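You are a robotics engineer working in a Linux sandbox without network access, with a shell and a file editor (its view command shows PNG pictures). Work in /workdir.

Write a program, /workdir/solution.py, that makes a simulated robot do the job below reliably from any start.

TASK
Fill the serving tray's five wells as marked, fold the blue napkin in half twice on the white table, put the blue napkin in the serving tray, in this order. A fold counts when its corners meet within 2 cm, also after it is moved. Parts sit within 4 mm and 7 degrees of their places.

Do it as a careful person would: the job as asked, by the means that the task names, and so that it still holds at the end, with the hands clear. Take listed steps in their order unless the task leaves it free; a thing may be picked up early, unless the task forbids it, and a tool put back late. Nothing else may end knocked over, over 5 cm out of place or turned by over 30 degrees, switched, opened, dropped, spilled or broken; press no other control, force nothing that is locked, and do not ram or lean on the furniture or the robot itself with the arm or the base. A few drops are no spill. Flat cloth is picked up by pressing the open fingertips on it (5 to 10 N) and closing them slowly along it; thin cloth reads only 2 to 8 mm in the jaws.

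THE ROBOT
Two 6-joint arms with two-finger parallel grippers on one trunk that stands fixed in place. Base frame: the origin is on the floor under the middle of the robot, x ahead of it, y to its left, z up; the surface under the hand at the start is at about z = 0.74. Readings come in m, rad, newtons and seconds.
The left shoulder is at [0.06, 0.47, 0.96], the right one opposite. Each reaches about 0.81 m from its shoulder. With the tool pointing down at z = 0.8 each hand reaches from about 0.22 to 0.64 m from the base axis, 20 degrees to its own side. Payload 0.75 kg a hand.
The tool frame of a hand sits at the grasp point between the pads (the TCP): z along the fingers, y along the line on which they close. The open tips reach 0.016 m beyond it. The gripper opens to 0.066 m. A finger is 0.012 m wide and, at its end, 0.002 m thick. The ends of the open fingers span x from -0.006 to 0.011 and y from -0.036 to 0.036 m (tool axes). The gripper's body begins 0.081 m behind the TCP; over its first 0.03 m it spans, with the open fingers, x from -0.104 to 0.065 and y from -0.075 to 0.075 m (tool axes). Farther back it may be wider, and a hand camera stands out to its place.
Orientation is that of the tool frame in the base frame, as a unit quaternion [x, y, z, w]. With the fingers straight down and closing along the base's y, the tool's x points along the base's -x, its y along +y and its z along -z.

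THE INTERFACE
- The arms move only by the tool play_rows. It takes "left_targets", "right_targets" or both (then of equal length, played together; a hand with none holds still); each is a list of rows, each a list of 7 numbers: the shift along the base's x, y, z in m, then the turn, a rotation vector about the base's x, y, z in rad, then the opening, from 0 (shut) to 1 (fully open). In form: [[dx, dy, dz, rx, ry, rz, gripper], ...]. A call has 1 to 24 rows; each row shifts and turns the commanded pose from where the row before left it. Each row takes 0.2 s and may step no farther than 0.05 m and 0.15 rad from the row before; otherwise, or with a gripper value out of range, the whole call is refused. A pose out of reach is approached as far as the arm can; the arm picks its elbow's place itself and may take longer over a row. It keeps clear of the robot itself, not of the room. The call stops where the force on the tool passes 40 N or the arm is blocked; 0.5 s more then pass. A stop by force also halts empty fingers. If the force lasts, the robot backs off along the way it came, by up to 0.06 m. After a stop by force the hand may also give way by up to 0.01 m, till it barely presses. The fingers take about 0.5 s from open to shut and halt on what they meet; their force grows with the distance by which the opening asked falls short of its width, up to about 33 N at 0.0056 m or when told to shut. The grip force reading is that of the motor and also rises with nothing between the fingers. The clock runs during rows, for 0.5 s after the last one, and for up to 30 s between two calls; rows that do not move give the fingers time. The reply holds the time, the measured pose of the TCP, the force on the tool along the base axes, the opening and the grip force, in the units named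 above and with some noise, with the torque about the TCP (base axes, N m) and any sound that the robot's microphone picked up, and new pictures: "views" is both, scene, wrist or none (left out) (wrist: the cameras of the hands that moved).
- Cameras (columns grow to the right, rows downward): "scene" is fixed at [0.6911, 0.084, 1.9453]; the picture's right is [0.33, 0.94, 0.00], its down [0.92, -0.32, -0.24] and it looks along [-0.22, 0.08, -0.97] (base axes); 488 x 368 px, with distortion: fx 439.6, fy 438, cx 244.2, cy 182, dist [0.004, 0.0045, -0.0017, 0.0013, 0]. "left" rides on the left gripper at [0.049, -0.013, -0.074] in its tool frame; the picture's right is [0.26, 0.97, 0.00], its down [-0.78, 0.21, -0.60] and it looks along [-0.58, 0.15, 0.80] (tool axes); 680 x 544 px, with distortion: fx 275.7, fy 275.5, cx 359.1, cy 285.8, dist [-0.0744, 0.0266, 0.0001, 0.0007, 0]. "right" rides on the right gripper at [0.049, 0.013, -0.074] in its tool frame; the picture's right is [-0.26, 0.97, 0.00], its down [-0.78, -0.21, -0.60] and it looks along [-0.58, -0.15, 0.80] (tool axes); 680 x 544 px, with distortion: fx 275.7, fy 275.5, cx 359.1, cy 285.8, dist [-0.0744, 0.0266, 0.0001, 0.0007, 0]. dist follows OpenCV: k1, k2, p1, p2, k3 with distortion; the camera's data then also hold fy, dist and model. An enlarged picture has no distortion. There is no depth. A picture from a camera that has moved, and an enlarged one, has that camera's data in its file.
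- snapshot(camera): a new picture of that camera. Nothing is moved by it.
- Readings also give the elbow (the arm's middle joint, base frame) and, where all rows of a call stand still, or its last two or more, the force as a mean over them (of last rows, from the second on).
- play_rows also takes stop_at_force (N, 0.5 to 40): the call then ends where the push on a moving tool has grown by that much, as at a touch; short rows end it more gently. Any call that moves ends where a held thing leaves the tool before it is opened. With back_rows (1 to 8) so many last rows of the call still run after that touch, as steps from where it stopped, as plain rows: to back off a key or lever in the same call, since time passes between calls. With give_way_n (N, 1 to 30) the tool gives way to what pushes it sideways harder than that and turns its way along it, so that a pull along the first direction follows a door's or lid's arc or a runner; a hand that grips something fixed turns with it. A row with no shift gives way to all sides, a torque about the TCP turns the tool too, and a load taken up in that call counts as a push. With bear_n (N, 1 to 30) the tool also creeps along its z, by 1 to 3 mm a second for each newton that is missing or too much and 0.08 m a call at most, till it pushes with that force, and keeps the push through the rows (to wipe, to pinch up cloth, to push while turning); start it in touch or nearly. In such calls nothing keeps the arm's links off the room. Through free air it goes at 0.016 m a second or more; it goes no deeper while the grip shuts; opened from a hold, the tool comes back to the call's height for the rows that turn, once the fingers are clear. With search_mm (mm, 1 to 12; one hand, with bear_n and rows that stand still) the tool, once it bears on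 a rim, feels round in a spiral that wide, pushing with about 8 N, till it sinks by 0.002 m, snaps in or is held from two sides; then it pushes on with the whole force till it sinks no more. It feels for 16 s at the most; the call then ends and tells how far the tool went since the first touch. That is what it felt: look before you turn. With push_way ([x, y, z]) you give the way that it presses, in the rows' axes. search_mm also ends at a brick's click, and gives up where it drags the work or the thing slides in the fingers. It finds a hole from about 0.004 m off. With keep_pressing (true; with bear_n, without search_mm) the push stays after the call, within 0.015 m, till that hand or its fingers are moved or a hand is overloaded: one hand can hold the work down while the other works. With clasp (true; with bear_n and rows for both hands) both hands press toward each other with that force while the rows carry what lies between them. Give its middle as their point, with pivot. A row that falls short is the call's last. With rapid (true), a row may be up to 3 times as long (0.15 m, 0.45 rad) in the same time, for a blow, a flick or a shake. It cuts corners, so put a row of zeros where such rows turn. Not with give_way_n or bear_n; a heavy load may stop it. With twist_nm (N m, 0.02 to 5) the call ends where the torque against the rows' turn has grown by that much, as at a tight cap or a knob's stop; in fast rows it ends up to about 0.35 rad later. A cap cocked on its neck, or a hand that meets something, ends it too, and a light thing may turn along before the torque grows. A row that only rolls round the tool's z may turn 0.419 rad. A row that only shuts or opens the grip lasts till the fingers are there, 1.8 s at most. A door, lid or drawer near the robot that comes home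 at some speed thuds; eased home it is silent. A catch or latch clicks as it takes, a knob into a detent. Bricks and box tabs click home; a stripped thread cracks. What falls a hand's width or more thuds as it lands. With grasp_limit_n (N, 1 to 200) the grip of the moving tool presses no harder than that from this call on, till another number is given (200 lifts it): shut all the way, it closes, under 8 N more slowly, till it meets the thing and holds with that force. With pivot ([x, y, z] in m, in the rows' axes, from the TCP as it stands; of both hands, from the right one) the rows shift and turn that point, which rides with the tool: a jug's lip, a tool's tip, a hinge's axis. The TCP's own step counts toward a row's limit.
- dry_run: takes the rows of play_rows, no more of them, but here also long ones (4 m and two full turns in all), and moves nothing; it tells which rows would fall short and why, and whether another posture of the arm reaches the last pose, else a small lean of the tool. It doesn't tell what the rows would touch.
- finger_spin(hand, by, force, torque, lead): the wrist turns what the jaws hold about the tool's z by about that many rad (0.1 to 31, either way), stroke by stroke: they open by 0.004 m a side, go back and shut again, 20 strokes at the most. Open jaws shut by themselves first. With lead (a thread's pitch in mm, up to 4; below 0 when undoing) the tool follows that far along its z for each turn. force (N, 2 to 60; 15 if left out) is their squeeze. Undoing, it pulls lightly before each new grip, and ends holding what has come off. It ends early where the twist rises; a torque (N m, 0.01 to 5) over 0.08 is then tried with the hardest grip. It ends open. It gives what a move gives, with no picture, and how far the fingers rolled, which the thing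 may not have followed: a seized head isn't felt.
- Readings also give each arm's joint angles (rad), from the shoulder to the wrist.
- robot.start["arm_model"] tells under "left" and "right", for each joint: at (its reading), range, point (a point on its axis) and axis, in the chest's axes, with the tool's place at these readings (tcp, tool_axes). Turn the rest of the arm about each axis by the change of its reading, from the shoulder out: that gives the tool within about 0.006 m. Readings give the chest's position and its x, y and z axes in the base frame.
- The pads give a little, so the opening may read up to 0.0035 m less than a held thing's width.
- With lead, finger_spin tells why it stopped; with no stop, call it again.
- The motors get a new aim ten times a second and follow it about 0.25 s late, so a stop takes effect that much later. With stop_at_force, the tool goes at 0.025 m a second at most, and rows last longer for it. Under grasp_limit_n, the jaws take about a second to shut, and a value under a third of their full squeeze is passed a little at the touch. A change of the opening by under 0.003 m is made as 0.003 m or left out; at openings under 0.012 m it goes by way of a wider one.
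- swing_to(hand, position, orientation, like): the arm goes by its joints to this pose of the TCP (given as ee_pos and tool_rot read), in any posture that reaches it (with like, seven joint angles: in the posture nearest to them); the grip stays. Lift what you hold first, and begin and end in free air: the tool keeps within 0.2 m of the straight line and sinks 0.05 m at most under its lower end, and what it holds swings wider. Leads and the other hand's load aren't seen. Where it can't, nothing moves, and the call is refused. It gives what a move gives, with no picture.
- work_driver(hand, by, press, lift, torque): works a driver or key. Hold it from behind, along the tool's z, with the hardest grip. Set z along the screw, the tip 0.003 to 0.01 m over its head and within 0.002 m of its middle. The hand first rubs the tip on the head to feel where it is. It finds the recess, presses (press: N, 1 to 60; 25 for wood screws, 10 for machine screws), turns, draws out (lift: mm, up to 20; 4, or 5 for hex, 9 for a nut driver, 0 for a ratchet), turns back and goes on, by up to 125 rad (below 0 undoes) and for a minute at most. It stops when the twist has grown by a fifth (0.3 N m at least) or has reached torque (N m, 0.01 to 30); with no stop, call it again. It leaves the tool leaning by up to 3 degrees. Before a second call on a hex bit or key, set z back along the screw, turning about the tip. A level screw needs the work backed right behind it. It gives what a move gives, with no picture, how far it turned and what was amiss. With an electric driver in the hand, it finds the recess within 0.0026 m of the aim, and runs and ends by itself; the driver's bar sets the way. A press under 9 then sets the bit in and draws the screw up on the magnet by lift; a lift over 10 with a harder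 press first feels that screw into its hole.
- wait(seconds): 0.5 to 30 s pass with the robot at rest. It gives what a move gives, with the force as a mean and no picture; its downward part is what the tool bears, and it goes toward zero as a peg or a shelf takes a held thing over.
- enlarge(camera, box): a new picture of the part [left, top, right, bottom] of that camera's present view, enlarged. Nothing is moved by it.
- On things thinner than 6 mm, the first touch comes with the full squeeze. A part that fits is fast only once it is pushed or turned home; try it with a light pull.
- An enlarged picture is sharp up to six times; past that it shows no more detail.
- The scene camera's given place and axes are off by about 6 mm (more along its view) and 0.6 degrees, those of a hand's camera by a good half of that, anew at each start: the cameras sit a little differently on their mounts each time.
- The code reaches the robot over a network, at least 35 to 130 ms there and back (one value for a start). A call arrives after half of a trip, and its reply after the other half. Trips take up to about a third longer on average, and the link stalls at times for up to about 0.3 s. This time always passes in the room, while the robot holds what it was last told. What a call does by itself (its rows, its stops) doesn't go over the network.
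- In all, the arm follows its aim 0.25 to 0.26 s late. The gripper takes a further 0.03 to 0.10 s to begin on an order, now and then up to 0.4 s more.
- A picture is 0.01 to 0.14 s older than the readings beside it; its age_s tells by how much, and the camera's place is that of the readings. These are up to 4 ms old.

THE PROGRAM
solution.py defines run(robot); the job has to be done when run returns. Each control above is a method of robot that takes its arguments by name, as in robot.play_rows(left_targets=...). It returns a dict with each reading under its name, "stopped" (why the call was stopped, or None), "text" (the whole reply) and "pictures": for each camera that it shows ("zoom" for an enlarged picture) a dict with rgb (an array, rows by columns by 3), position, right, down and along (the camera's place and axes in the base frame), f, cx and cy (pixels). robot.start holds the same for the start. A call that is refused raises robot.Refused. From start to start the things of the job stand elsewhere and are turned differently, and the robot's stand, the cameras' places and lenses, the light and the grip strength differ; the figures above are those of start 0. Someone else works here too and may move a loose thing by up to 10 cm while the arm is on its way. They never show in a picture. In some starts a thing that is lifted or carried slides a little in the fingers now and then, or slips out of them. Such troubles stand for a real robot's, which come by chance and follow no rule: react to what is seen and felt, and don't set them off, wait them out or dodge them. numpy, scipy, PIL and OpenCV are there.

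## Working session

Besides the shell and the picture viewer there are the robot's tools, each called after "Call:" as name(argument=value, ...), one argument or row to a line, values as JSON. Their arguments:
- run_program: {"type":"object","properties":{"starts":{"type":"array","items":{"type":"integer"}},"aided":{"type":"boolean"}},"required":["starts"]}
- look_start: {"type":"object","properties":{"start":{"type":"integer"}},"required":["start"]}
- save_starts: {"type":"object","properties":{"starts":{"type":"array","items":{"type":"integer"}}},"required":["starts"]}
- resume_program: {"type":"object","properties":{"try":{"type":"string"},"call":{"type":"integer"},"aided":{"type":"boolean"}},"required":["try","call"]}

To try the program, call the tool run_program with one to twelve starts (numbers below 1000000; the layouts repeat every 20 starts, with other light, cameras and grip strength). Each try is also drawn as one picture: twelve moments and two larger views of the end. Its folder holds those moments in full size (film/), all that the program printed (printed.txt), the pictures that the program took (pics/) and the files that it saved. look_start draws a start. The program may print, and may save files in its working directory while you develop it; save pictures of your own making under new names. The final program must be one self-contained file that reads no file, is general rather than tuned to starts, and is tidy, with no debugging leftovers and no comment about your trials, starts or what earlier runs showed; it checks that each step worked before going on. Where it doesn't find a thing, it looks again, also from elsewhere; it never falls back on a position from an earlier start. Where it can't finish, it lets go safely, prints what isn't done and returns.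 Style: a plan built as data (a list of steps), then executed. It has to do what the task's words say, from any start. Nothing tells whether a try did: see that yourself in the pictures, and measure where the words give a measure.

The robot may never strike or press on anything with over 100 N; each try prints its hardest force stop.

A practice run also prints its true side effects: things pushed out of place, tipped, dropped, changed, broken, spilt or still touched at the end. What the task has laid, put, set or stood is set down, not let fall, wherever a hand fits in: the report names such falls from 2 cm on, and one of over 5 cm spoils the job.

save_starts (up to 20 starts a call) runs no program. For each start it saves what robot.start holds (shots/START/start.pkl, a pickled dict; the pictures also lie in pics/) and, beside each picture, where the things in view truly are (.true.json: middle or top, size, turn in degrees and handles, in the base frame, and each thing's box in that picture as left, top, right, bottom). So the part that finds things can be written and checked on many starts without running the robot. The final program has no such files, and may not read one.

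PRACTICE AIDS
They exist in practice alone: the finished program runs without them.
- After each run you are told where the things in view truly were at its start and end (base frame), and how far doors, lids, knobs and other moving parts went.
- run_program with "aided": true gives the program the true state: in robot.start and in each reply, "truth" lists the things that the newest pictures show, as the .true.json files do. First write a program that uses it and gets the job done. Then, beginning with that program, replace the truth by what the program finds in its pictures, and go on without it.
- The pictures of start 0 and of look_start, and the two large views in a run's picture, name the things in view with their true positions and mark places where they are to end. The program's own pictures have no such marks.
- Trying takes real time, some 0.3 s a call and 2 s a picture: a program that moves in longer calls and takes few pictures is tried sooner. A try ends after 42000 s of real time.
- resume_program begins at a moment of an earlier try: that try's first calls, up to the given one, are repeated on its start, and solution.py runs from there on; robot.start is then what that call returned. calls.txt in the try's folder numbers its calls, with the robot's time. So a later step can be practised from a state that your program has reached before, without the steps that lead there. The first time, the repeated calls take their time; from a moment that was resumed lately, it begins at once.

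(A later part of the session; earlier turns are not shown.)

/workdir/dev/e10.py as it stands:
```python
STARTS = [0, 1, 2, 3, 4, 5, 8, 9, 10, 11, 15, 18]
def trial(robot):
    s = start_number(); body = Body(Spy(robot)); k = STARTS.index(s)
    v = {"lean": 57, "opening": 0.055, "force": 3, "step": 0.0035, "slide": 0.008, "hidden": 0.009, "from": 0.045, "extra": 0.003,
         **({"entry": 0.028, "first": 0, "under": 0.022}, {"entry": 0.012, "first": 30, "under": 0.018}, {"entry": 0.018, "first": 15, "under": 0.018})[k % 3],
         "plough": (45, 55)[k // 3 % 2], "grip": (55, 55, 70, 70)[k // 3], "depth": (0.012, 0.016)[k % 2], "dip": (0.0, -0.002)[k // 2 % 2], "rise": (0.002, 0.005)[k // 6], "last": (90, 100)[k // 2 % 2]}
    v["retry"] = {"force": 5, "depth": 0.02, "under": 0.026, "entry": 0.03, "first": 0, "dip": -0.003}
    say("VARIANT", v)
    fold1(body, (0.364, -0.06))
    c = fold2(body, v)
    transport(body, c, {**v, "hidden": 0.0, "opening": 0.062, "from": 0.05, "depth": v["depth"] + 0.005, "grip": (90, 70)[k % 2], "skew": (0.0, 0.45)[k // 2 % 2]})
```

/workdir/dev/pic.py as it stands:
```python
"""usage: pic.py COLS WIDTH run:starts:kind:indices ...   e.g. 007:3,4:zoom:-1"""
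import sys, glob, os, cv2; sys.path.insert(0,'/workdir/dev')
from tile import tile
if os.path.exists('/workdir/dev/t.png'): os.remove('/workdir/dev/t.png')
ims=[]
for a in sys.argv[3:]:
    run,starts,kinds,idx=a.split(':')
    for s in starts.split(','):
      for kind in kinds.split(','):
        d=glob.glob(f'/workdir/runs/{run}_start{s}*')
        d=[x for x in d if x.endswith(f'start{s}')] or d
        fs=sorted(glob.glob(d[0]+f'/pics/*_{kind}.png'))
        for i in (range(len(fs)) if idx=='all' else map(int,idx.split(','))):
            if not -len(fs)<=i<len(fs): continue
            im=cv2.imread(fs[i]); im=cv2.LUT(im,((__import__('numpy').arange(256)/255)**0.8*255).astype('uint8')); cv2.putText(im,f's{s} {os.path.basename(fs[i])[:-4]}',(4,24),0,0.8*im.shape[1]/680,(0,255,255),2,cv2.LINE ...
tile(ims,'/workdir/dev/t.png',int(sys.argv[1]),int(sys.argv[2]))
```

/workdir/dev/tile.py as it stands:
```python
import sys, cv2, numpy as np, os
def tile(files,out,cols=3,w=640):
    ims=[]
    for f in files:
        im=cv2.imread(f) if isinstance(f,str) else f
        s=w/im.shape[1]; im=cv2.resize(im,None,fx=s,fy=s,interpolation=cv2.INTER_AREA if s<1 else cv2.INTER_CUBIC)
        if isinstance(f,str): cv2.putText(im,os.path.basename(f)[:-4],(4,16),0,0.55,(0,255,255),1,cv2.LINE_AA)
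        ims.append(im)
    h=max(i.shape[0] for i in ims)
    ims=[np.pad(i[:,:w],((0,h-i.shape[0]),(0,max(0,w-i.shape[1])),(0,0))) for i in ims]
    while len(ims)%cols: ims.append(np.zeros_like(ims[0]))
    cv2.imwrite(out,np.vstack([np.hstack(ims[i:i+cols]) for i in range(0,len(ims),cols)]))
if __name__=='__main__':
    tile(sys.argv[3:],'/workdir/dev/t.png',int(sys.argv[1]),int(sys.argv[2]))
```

View /workdir/dev/t.png

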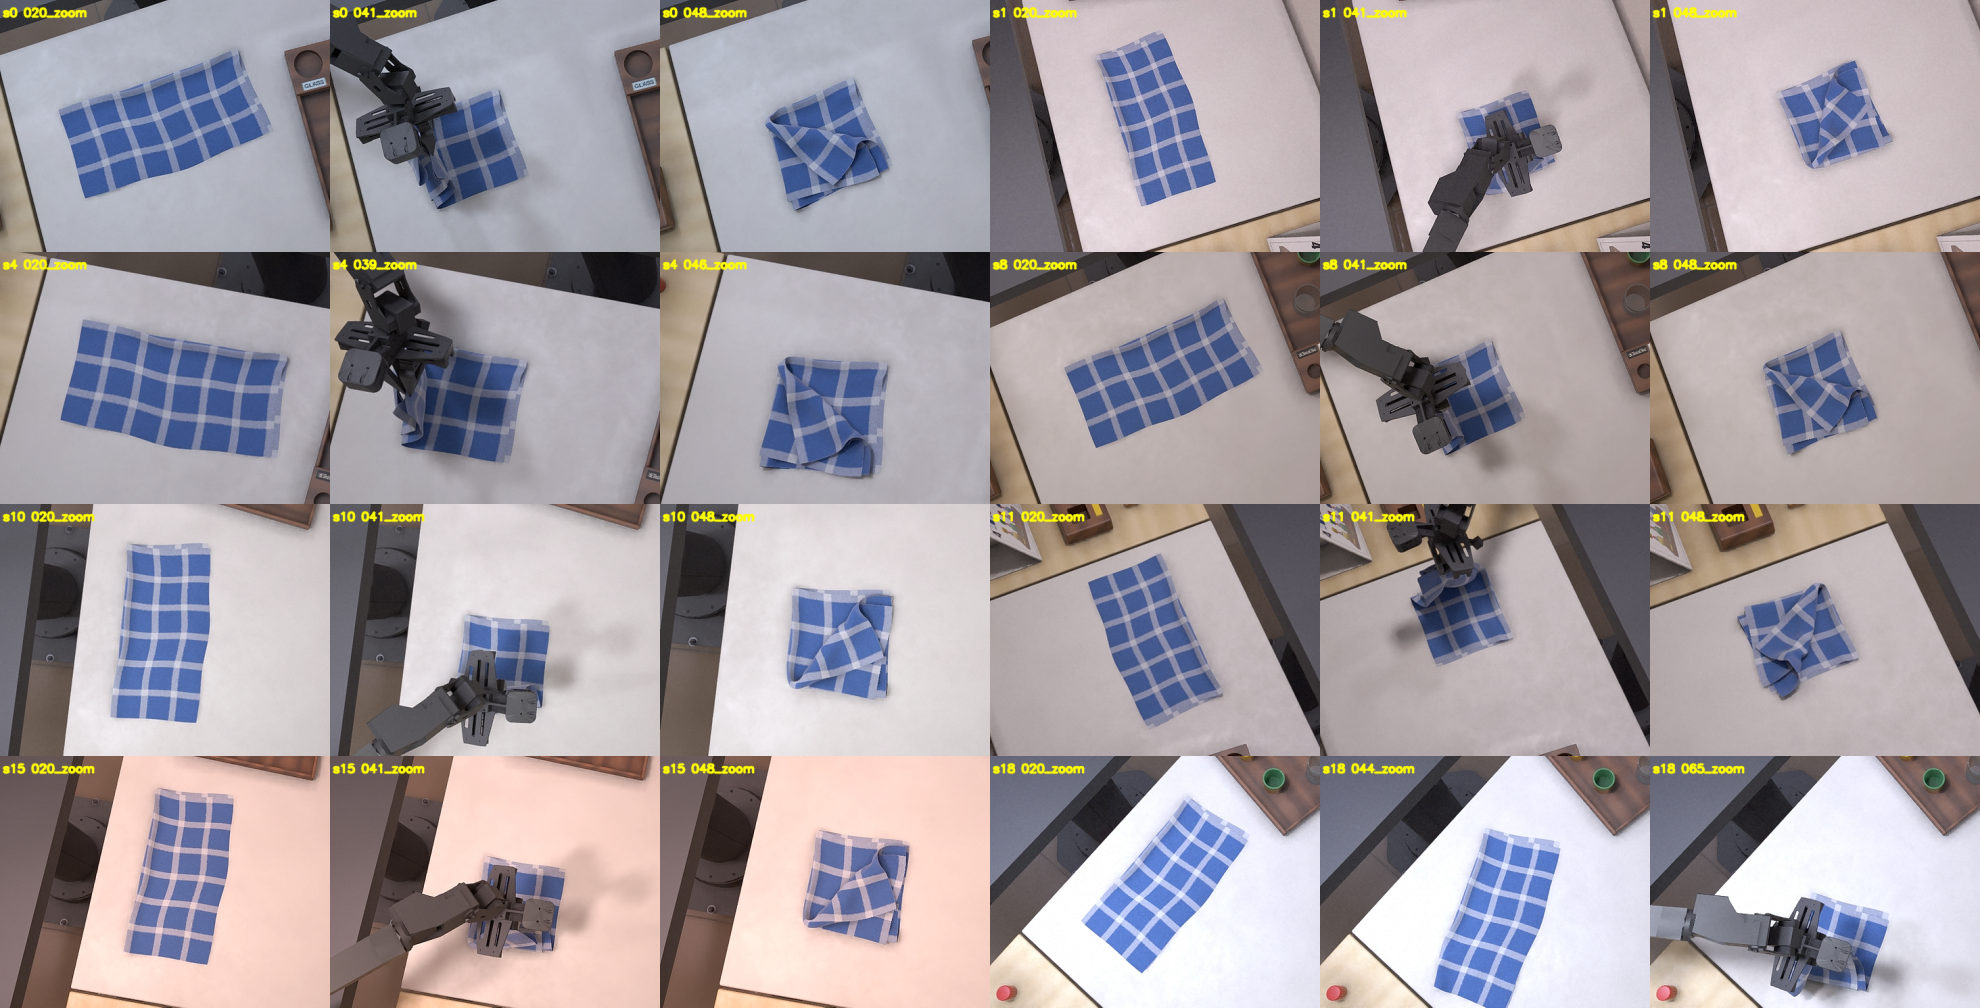

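```bash
cd /workdir && ls runs/022_start4/film | head -20; python3 dev/pic.py 4 480 022:4,10:right:-9,-8,-7,-6,-5,-4,-3,-2
```

```text
00_0s.png
01_13s.png
02_24s.png
03_42s.png
04_56s.png
05_67s.png
06_71s.png
07_85s.png
08_96s.png
09_118s.png
10_124s.png
11_135s.png
```

View /workdir/dev/t.png

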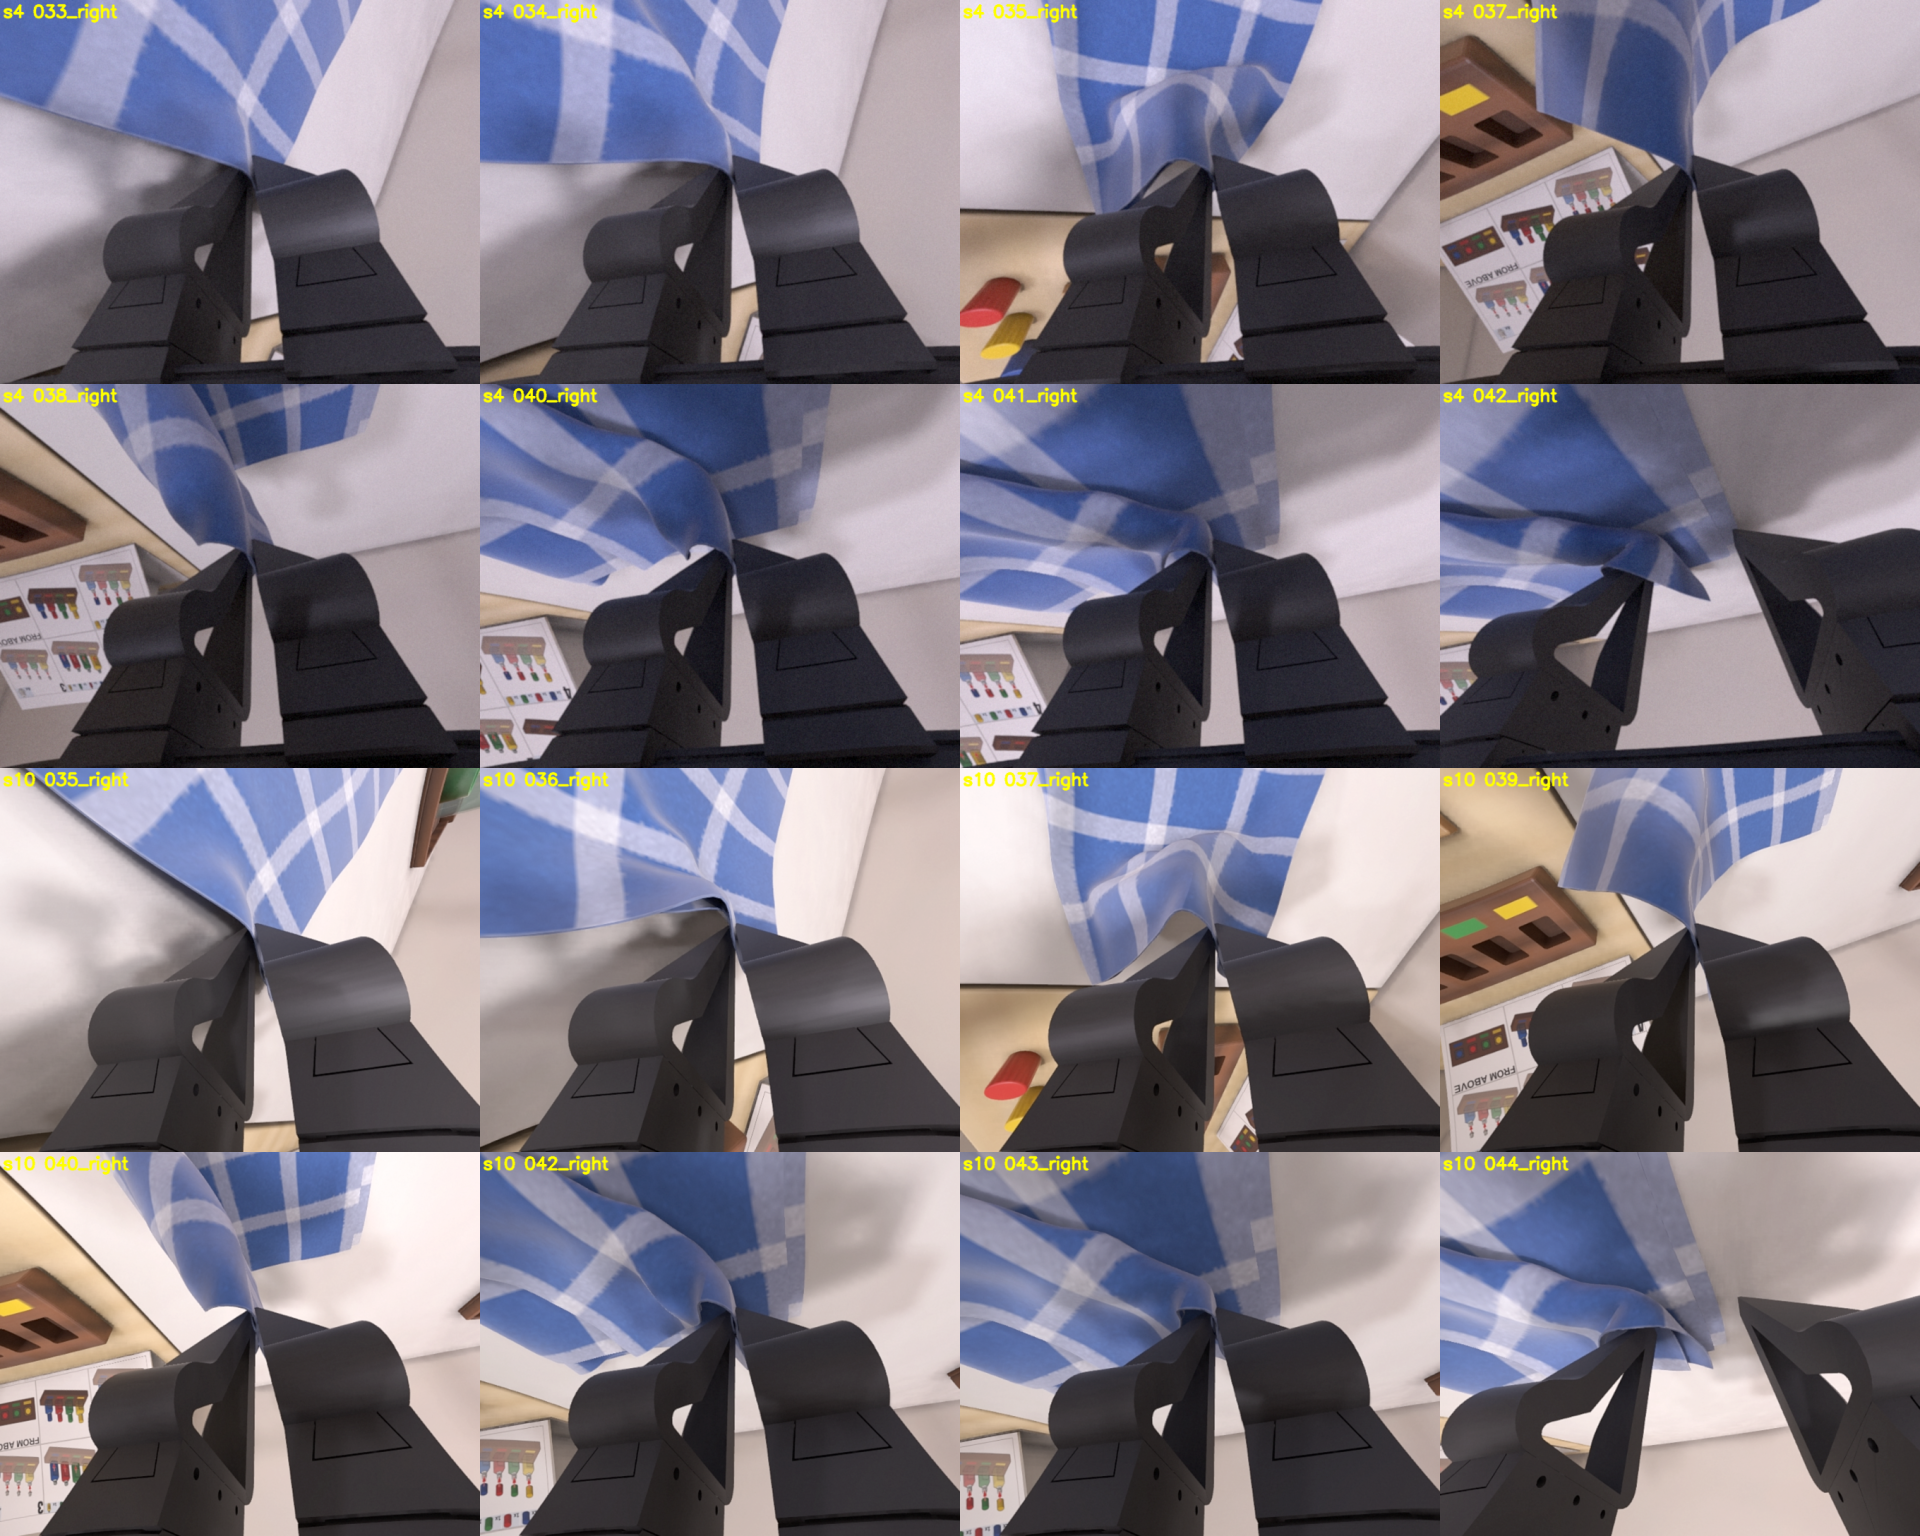

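View /workdir/runs/022_start4/film.png

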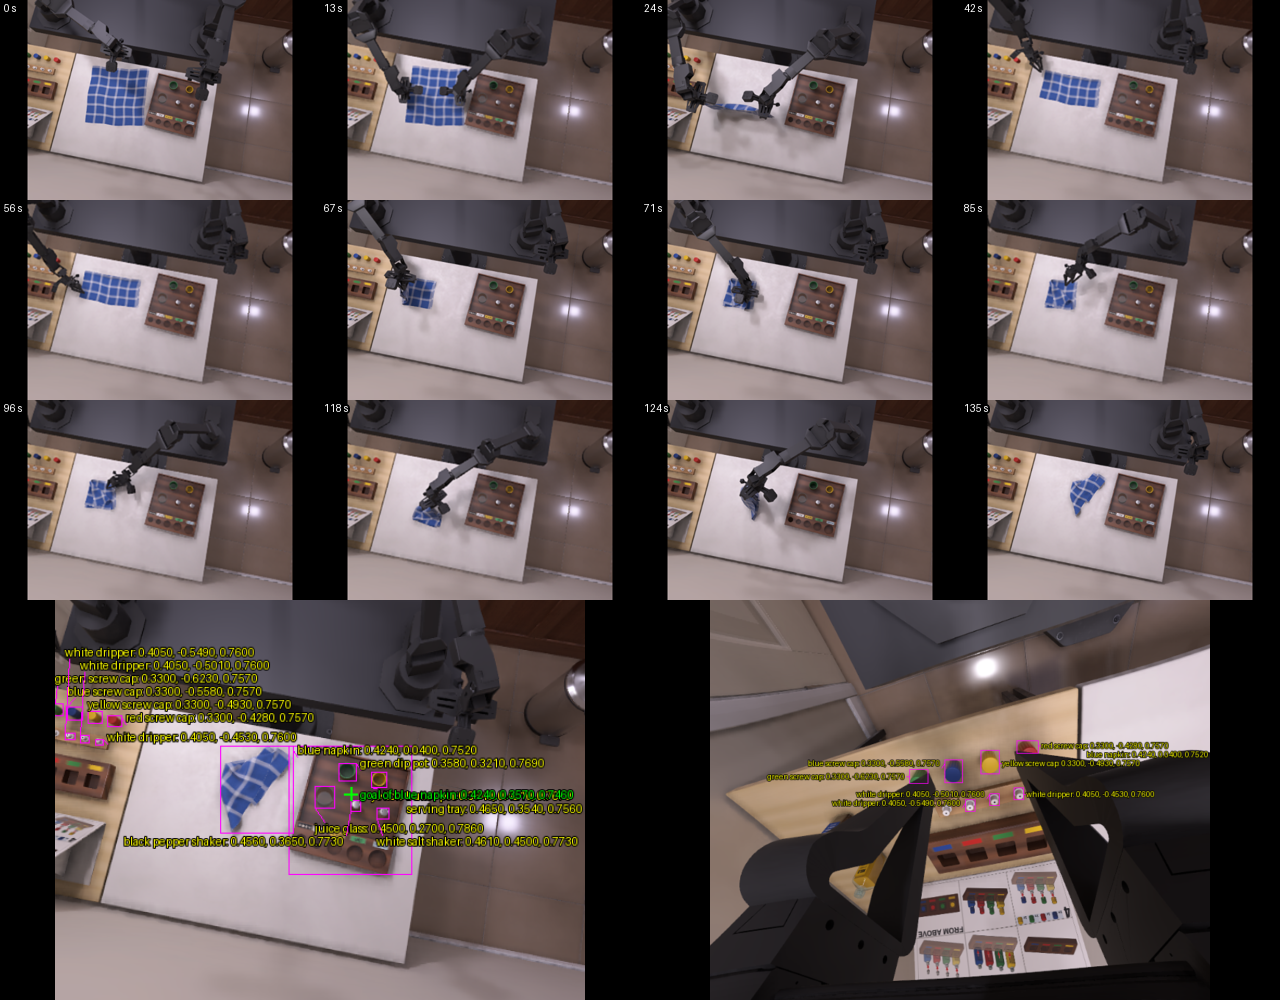

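```bash
cd /workdir && ls && ls src dev && wc -l src/*.py dev/base.py dev/scoop.py dev/e10.py && cat src/a_geom.py
```

```text
__pycache__
dev
pics
runs
shots
solution.py
src
start0
dev:
base.py
build.sh
col.py
e.py
e1.py
e10.py
e2.py
e3.py
e3a.py
e3b.py
e4.py
e5.py
e6.py
e7.py
e8.py
e9.py
errm.py
fake.py
fing.pkl
fing.py
fing2.py
fric.py
lag.py
lag2.py
layouts.txt
lib0.py
m_left0.png
m_left1.png
m_right0.png
m_right1.png
m_scene0.png
m_scene1.png
mont.py
nip.py
o0.png
o5.png
o9.png
offl.py
old_cloth_see.py
pic.py
rec.py
recpic.py
scoop.py
sum.py
t.png
t1.py
t10.py
t11.py
t12.py
t2.py
t3.py
t4.py
t5.py
t6.py
t7.py
t8.py
t9.py
t_a.png
t_b.png
tile.py
trayfits.pkl
traym.py
util.py

src:
a_geom.py
b_arm.py
c_cloth_see.py
z_dev.py
  248 src/a_geom.py
  357 src/b_arm.py
  139 src/c_cloth_see.py
   37 src/z_dev.py
  112 dev/base.py
  110 dev/scoop.py
   11 dev/e10.py
 1014 total
"""Fills the serving tray's wells, folds the napkin twice and lays it in the tray."""
import re

import cv2
import numpy as np
from scipy import ndimage
from scipy.optimize import least_squares
from scipy.spatial.transform import Rotation

HANDS = ("left", "right")
UP = np.array([0.0, 0.0, 1.0])
TABLE_Z = 0.74


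# ---------------------------------------------------------------- geometry

def turn(vector):
    return Rotation.from_rotvec(vector).as_matrix()


def turn_vector(matrix):
    return Rotation.from_matrix(matrix[:3, :3]).as_rotvec()


def pose(position=(0, 0, 0), axes=None):
    result = np.eye(4)
    result[:3, 3] = position
    if axes is not None:
        result[:3, :3] = axes[:3, :3]
    return result


def inverse(frame):
    return pose(-frame[:3, :3].T @ frame[:3, 3], frame[:3, :3].T)


def apply(frame, points):
    return np.asarray(points, float) @ frame[:3, :3].T + frame[:3, 3]


def nudged(frame, step, pivot=None):
    """The frame shifted by step[:3] and turned by step[3:] about the pivot (default: its origin)."""
    pivot = frame[:3, 3] if pivot is None else pivot
    rotation = turn(step[3:6])
    return pose(pivot + step[:3] + rotation @ (frame[:3, 3] - pivot), rotation @ frame[:3, :3])


def gap(frame, other):
    """The step that takes the frame to the other one."""
    return np.r_[other[:3, 3] - frame[:3, 3], turn_vector(other[:3, :3] @ frame[:3, :3].T)]


def unit(vectors):
    return vectors / (np.linalg.norm(vectors, axis=-1, keepdims=True) + 1e-12)


def heading(vector):
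    return np.arctan2(vector[1], vector[0])


def level(angle):
    return np.array([np.cos(angle), np.sin(angle), 0.0])


def wrap(angle):
    return (angle + np.pi) % (2 * np.pi) - np.pi


def pointing_down(yaw, lean=0.0):
    """Tool axes with the hand camera facing along yaw and the fingers leaning that way."""
    return turn(UP * yaw) @ turn([0, -lean, 0]) @ np.diag([-1.0, 1.0, -1.0])


def grid(*axes):
    return np.stack(np.meshgrid(*axes, indexing="ij"), -1).reshape(-1, len(axes))


# ---------------------------------------------------------------- pictures

class View:
    """A picture together with its lens and the place of its camera."""

    def __init__(self, picture):
        self.rgb = np.asarray(picture["rgb"], np.float32)
        self.size = np.array(self.rgb.shape[1::-1])
        axes = np.stack([picture["right"], picture["down"], picture["along"]], 1)
        self.camera = pose(picture["position"], Rotation.from_matrix(axes).as_matrix())
        self.focal = np.array([picture["f"], picture.get("fy", picture["f"])])
        self.middle = np.array([picture["cx"], picture["cy"]])
        self.dist = np.array(picture.get("dist", np.zeros(5)), float)
        self.hidden = np.zeros(self.rgb.shape[:2], np.uint8)
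        self.white = np.percentile(self.rgb[::4, ::4, 1], 95)
        self._blurred = {}

    def project(self, points, camera=None):
        local = apply(inverse(self.camera if camera is None else camera), points)
        return self.pixels(local)

    def pixels(self, local):
        depth = np.maximum(local[..., 2], 0.3 * np.linalg.norm(local, axis=-1))
        x, y = local[..., 0] / depth, local[..., 1] / depth
        k1, k2, p1, p2, k3 = self.dist
        r = x * x + y * y
        gain = 1 + r * (k1 + r * (k2 + r * k3))
        bent = np.stack([x * gain + 2 * p1 * x * y + p2 * (r + 2 * x * x),
                         y * gain + p1 * (r + 2 * y * y) + 2 * p2 * x * y], -1)
        return bent * self.focal + self.middle

    def on_plane(self, pixels, height, camera=None):
        camera = self.camera if camera is None else camera
        flat = (np.asarray(pixels, float).reshape(-1, 1, 2) - self.middle) / self.focal
        flat = cv2.undistortPoints(flat, np.eye(3), self.dist).reshape(-1, 2)
        rays = np.c_[flat, np.ones(len(flat))] @ camera[:3, :3].T
        return camera[:3, 3] + rays * ((height - camera[2, 3]) / rays[:, 2:])

    def sees(self, pixels, margin=3):
        inside = ((pixels > margin) & (pixels < self.size - 1 - margin)).all(-1)
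        index = np.clip(pixels, 0, self.size - 1).astype(int)
        return inside & (self.hidden[index[..., 1], index[..., 0]] == 0)

    def colour(self, pixels, blur=0.7):
        if blur not in self._blurred:
            self._blurred[blur] = cv2.GaussianBlur(self.rgb, (0, 0), blur)
        return sample(self._blurred[blur], pixels)


def sample(image, pixels):
    """The image's values at these pixel positions, interpolated."""
    flat = np.asarray(pixels, np.float32).reshape(-1, 2)
    padded = np.pad(flat, ((0, -len(flat) % 1024 or 1024 * (len(flat) == 0)), (0, 0))).reshape(-1, 1024, 2)
    values = cv2.remap(image, padded, None, cv2.INTER_LINEAR, borderMode=cv2.BORDER_REPLICATE)
    return values.reshape(-1, *image.shape[2:])[:len(flat)].reshape(*np.shape(pixels)[:-1], *image.shape[2:])


class Edges:
    """Points on a thing's edges, each with its direction and its look.

    A look is the change of log colour from the edge's left to its right, then the least brightness of its lighter
    side as a share of the picture's white.
    """

    def __init__(self, points=(), tangents=(), looks=()):
        self.points, self.tangents = np.reshape(points, (-1, 3)), np.reshape(tangents, (-1, 3))
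        self.looks = np.reshape(looks, (-1, 4))

    def __len__(self):
        return len(self.points)

    def __add__(self, other):
        return Edges(np.r_[self.points, other.points], np.r_[self.tangents, other.tangents],
                     np.r_[self.looks, other.looks])

    def __getitem__(self, index):
        return Edges(self.points[index], self.tangents[index], self.looks[index])

    def moved(self, frame):
        return Edges(apply(frame, self.points), self.tangents @ frame[:3, :3].T, self.looks)

    @staticmethod
    def line(start, end, look, count):
        start, end = np.array(start, float), np.array(end, float)
        shares = (np.arange(count)[:, None] + 1) / (count + 1)
        return Edges(start + shares * (end - start), [unit(end - start)] * count, [look] * count)

    @staticmethod
    def circle(middle, radius, look, count):
        angles = np.arange(count) * 2 * np.pi / count
        radial = np.stack([np.cos(angles), np.sin(angles), 0 * angles], 1)
        return Edges(middle + radius * radial, np.cross(UP, radial), [look] * count)

    def in_picture(self, view, camera):
        """Pixel positions, and the unit normals that point to each edge's right."""
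        pixels = view.project(self.points, camera)
        along = unit(view.project(self.points + 1e-4 * self.tangents, camera) - pixels)
        return pixels, np.stack([-along[:, 1], along[:, 0]], 1)


def likeness(view, left, right, looks):
    """Near 1 where the colours left and right of an edge have the expected look, 0 or less where they don't."""
    seen, expected = np.log((right + 8) / (left + 8)), looks[..., :3]
    dot = np.einsum("...i,...i", seen, expected)
    power = (expected ** 2).sum(-1)
    astray = np.maximum(np.einsum("...i,...i", seen, seen) - dot ** 2 / power, 0) / power
    score = np.clip(dot / power, -0.3, 1.0) - 1.5 * np.minimum(np.sqrt(astray), 0.4) * (dot > 0)
    light = np.maximum(left[..., 1], right[..., 1]) >= looks[..., 3] * view.white
    return np.where(light, score, np.minimum(score, 0))


def locate_edges(view, edges, camera, radius):
    """Where each edge lies in the picture, sought along its normal; also which were in view and which were found."""
    pixels, normals = edges.in_picture(view, camera)
    offsets = np.arange(-radius - 2, radius + 2.01, 0.5)
    colours = view.colour(pixels[:, None] + normals[:, None] * offsets[:, None])
    score = likeness(view, colours[:, :-8], colours[:, 8:], edges.looks[:, None])
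    slope = np.maximum(((colours[:, 6:-2] - colours[:, 2:-6]) * unit(edges.looks[:, None, :3])).sum(-1), 0)
    offsets = offsets[4:-4]
    merit = np.maximum(score, 0) * np.sqrt(slope) * np.exp(-0.5 * (offsets / (radius + 1)) ** 2)
    best = merit.argmax(1)
    near = slope * (abs(offsets - offsets[best][:, None]) <= 2)
    weights = np.maximum(near - 0.6 * near.max(1, keepdims=True), 0) + 1e-9 * (offsets == offsets[best][:, None])
    shift = (weights * offsets).sum(1) / weights.sum(1)
    visible = view.sees(pixels + 3 * normals) & view.sees(pixels - 3 * normals)
    found = visible & (score[np.arange(len(best)), best] > 0.25) & (abs(shift) < radius - 0.25)
    return pixels + normals * shift[:, None], normals, visible, found


class Fit:
    """Parameters refined till a model's edges lie on those of a picture.

    edges_at(parameters) gives the edges and camera_at(parameters) the camera's pose among them. The parameters are
    scaled so that each is expected to be about 1 or less, and are held toward zero by that much.
    """

    def __init__(self, view, edges_at, camera_at, guess, radii=(8, 5, 3, 3)):
        x = np.array(guess, float)
        for radius in radii:
            targets, normals, visible, found = locate_edges(view, edges_at(x), camera_at(x), radius)

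            def misfit(y):
                return ((view.project(edges_at(y).points, camera_at(y)) - targets) * normals).sum(1)[found]

            errors = misfit(x)
            slopes = np.stack([(misfit(x + 1e-3 * row) - errors) * 1e3 for row in np.eye(len(x))], 1)
            for _ in range(4):
                weights = 1 / (1 + (errors / (0.25 * radius)) ** 2) / 1.5 ** 2
                normal = slopes.T @ (slopes * weights[:, None]) + np.eye(len(x))
                x -= np.linalg.solve(normal, slopes.T @ (weights * errors) + x)
                errors = misfit(x)
        self.x, self.covariance = x, np.linalg.inv(normal)
        self.count = int((abs(errors) < 1.2).sum())
        self.share = self.count / max(visible.sum(), 1)


def best_camera(view, edges, camera, pivot, steps, width):
    """Of the camera's poses after these steps about the pivot, the one under which the edges match best."""
    edges = edges[view.sees(view.project(edges.points, camera), -20)]
    if len(edges) < 10:
        return camera
    edges = edges[::len(edges) // 200 + 1]
    _, normals = edges.in_picture(view, camera)
    scores = []
    for chunk in np.array_split(steps, len(steps) // 400 + 1):
        turns = Rotation.from_rotvec(chunk[:, 3:]).as_matrix()
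        places = pivot + chunk[:, :3] + turns @ (camera[:3, 3] - pivot)
        pixels = view.pixels((edges.points - places[:, None]) @ (turns @ camera[:3, :3]))
        left, right = (view.colour(pixels + side * width * normals, width / 2) for side in (-1, 1))
        scores.append((likeness(view, left, right, edges.looks) * view.sees(pixels)).sum(1))
    return nudged(camera, steps[np.concatenate(scores).argmax()], pivot)
```

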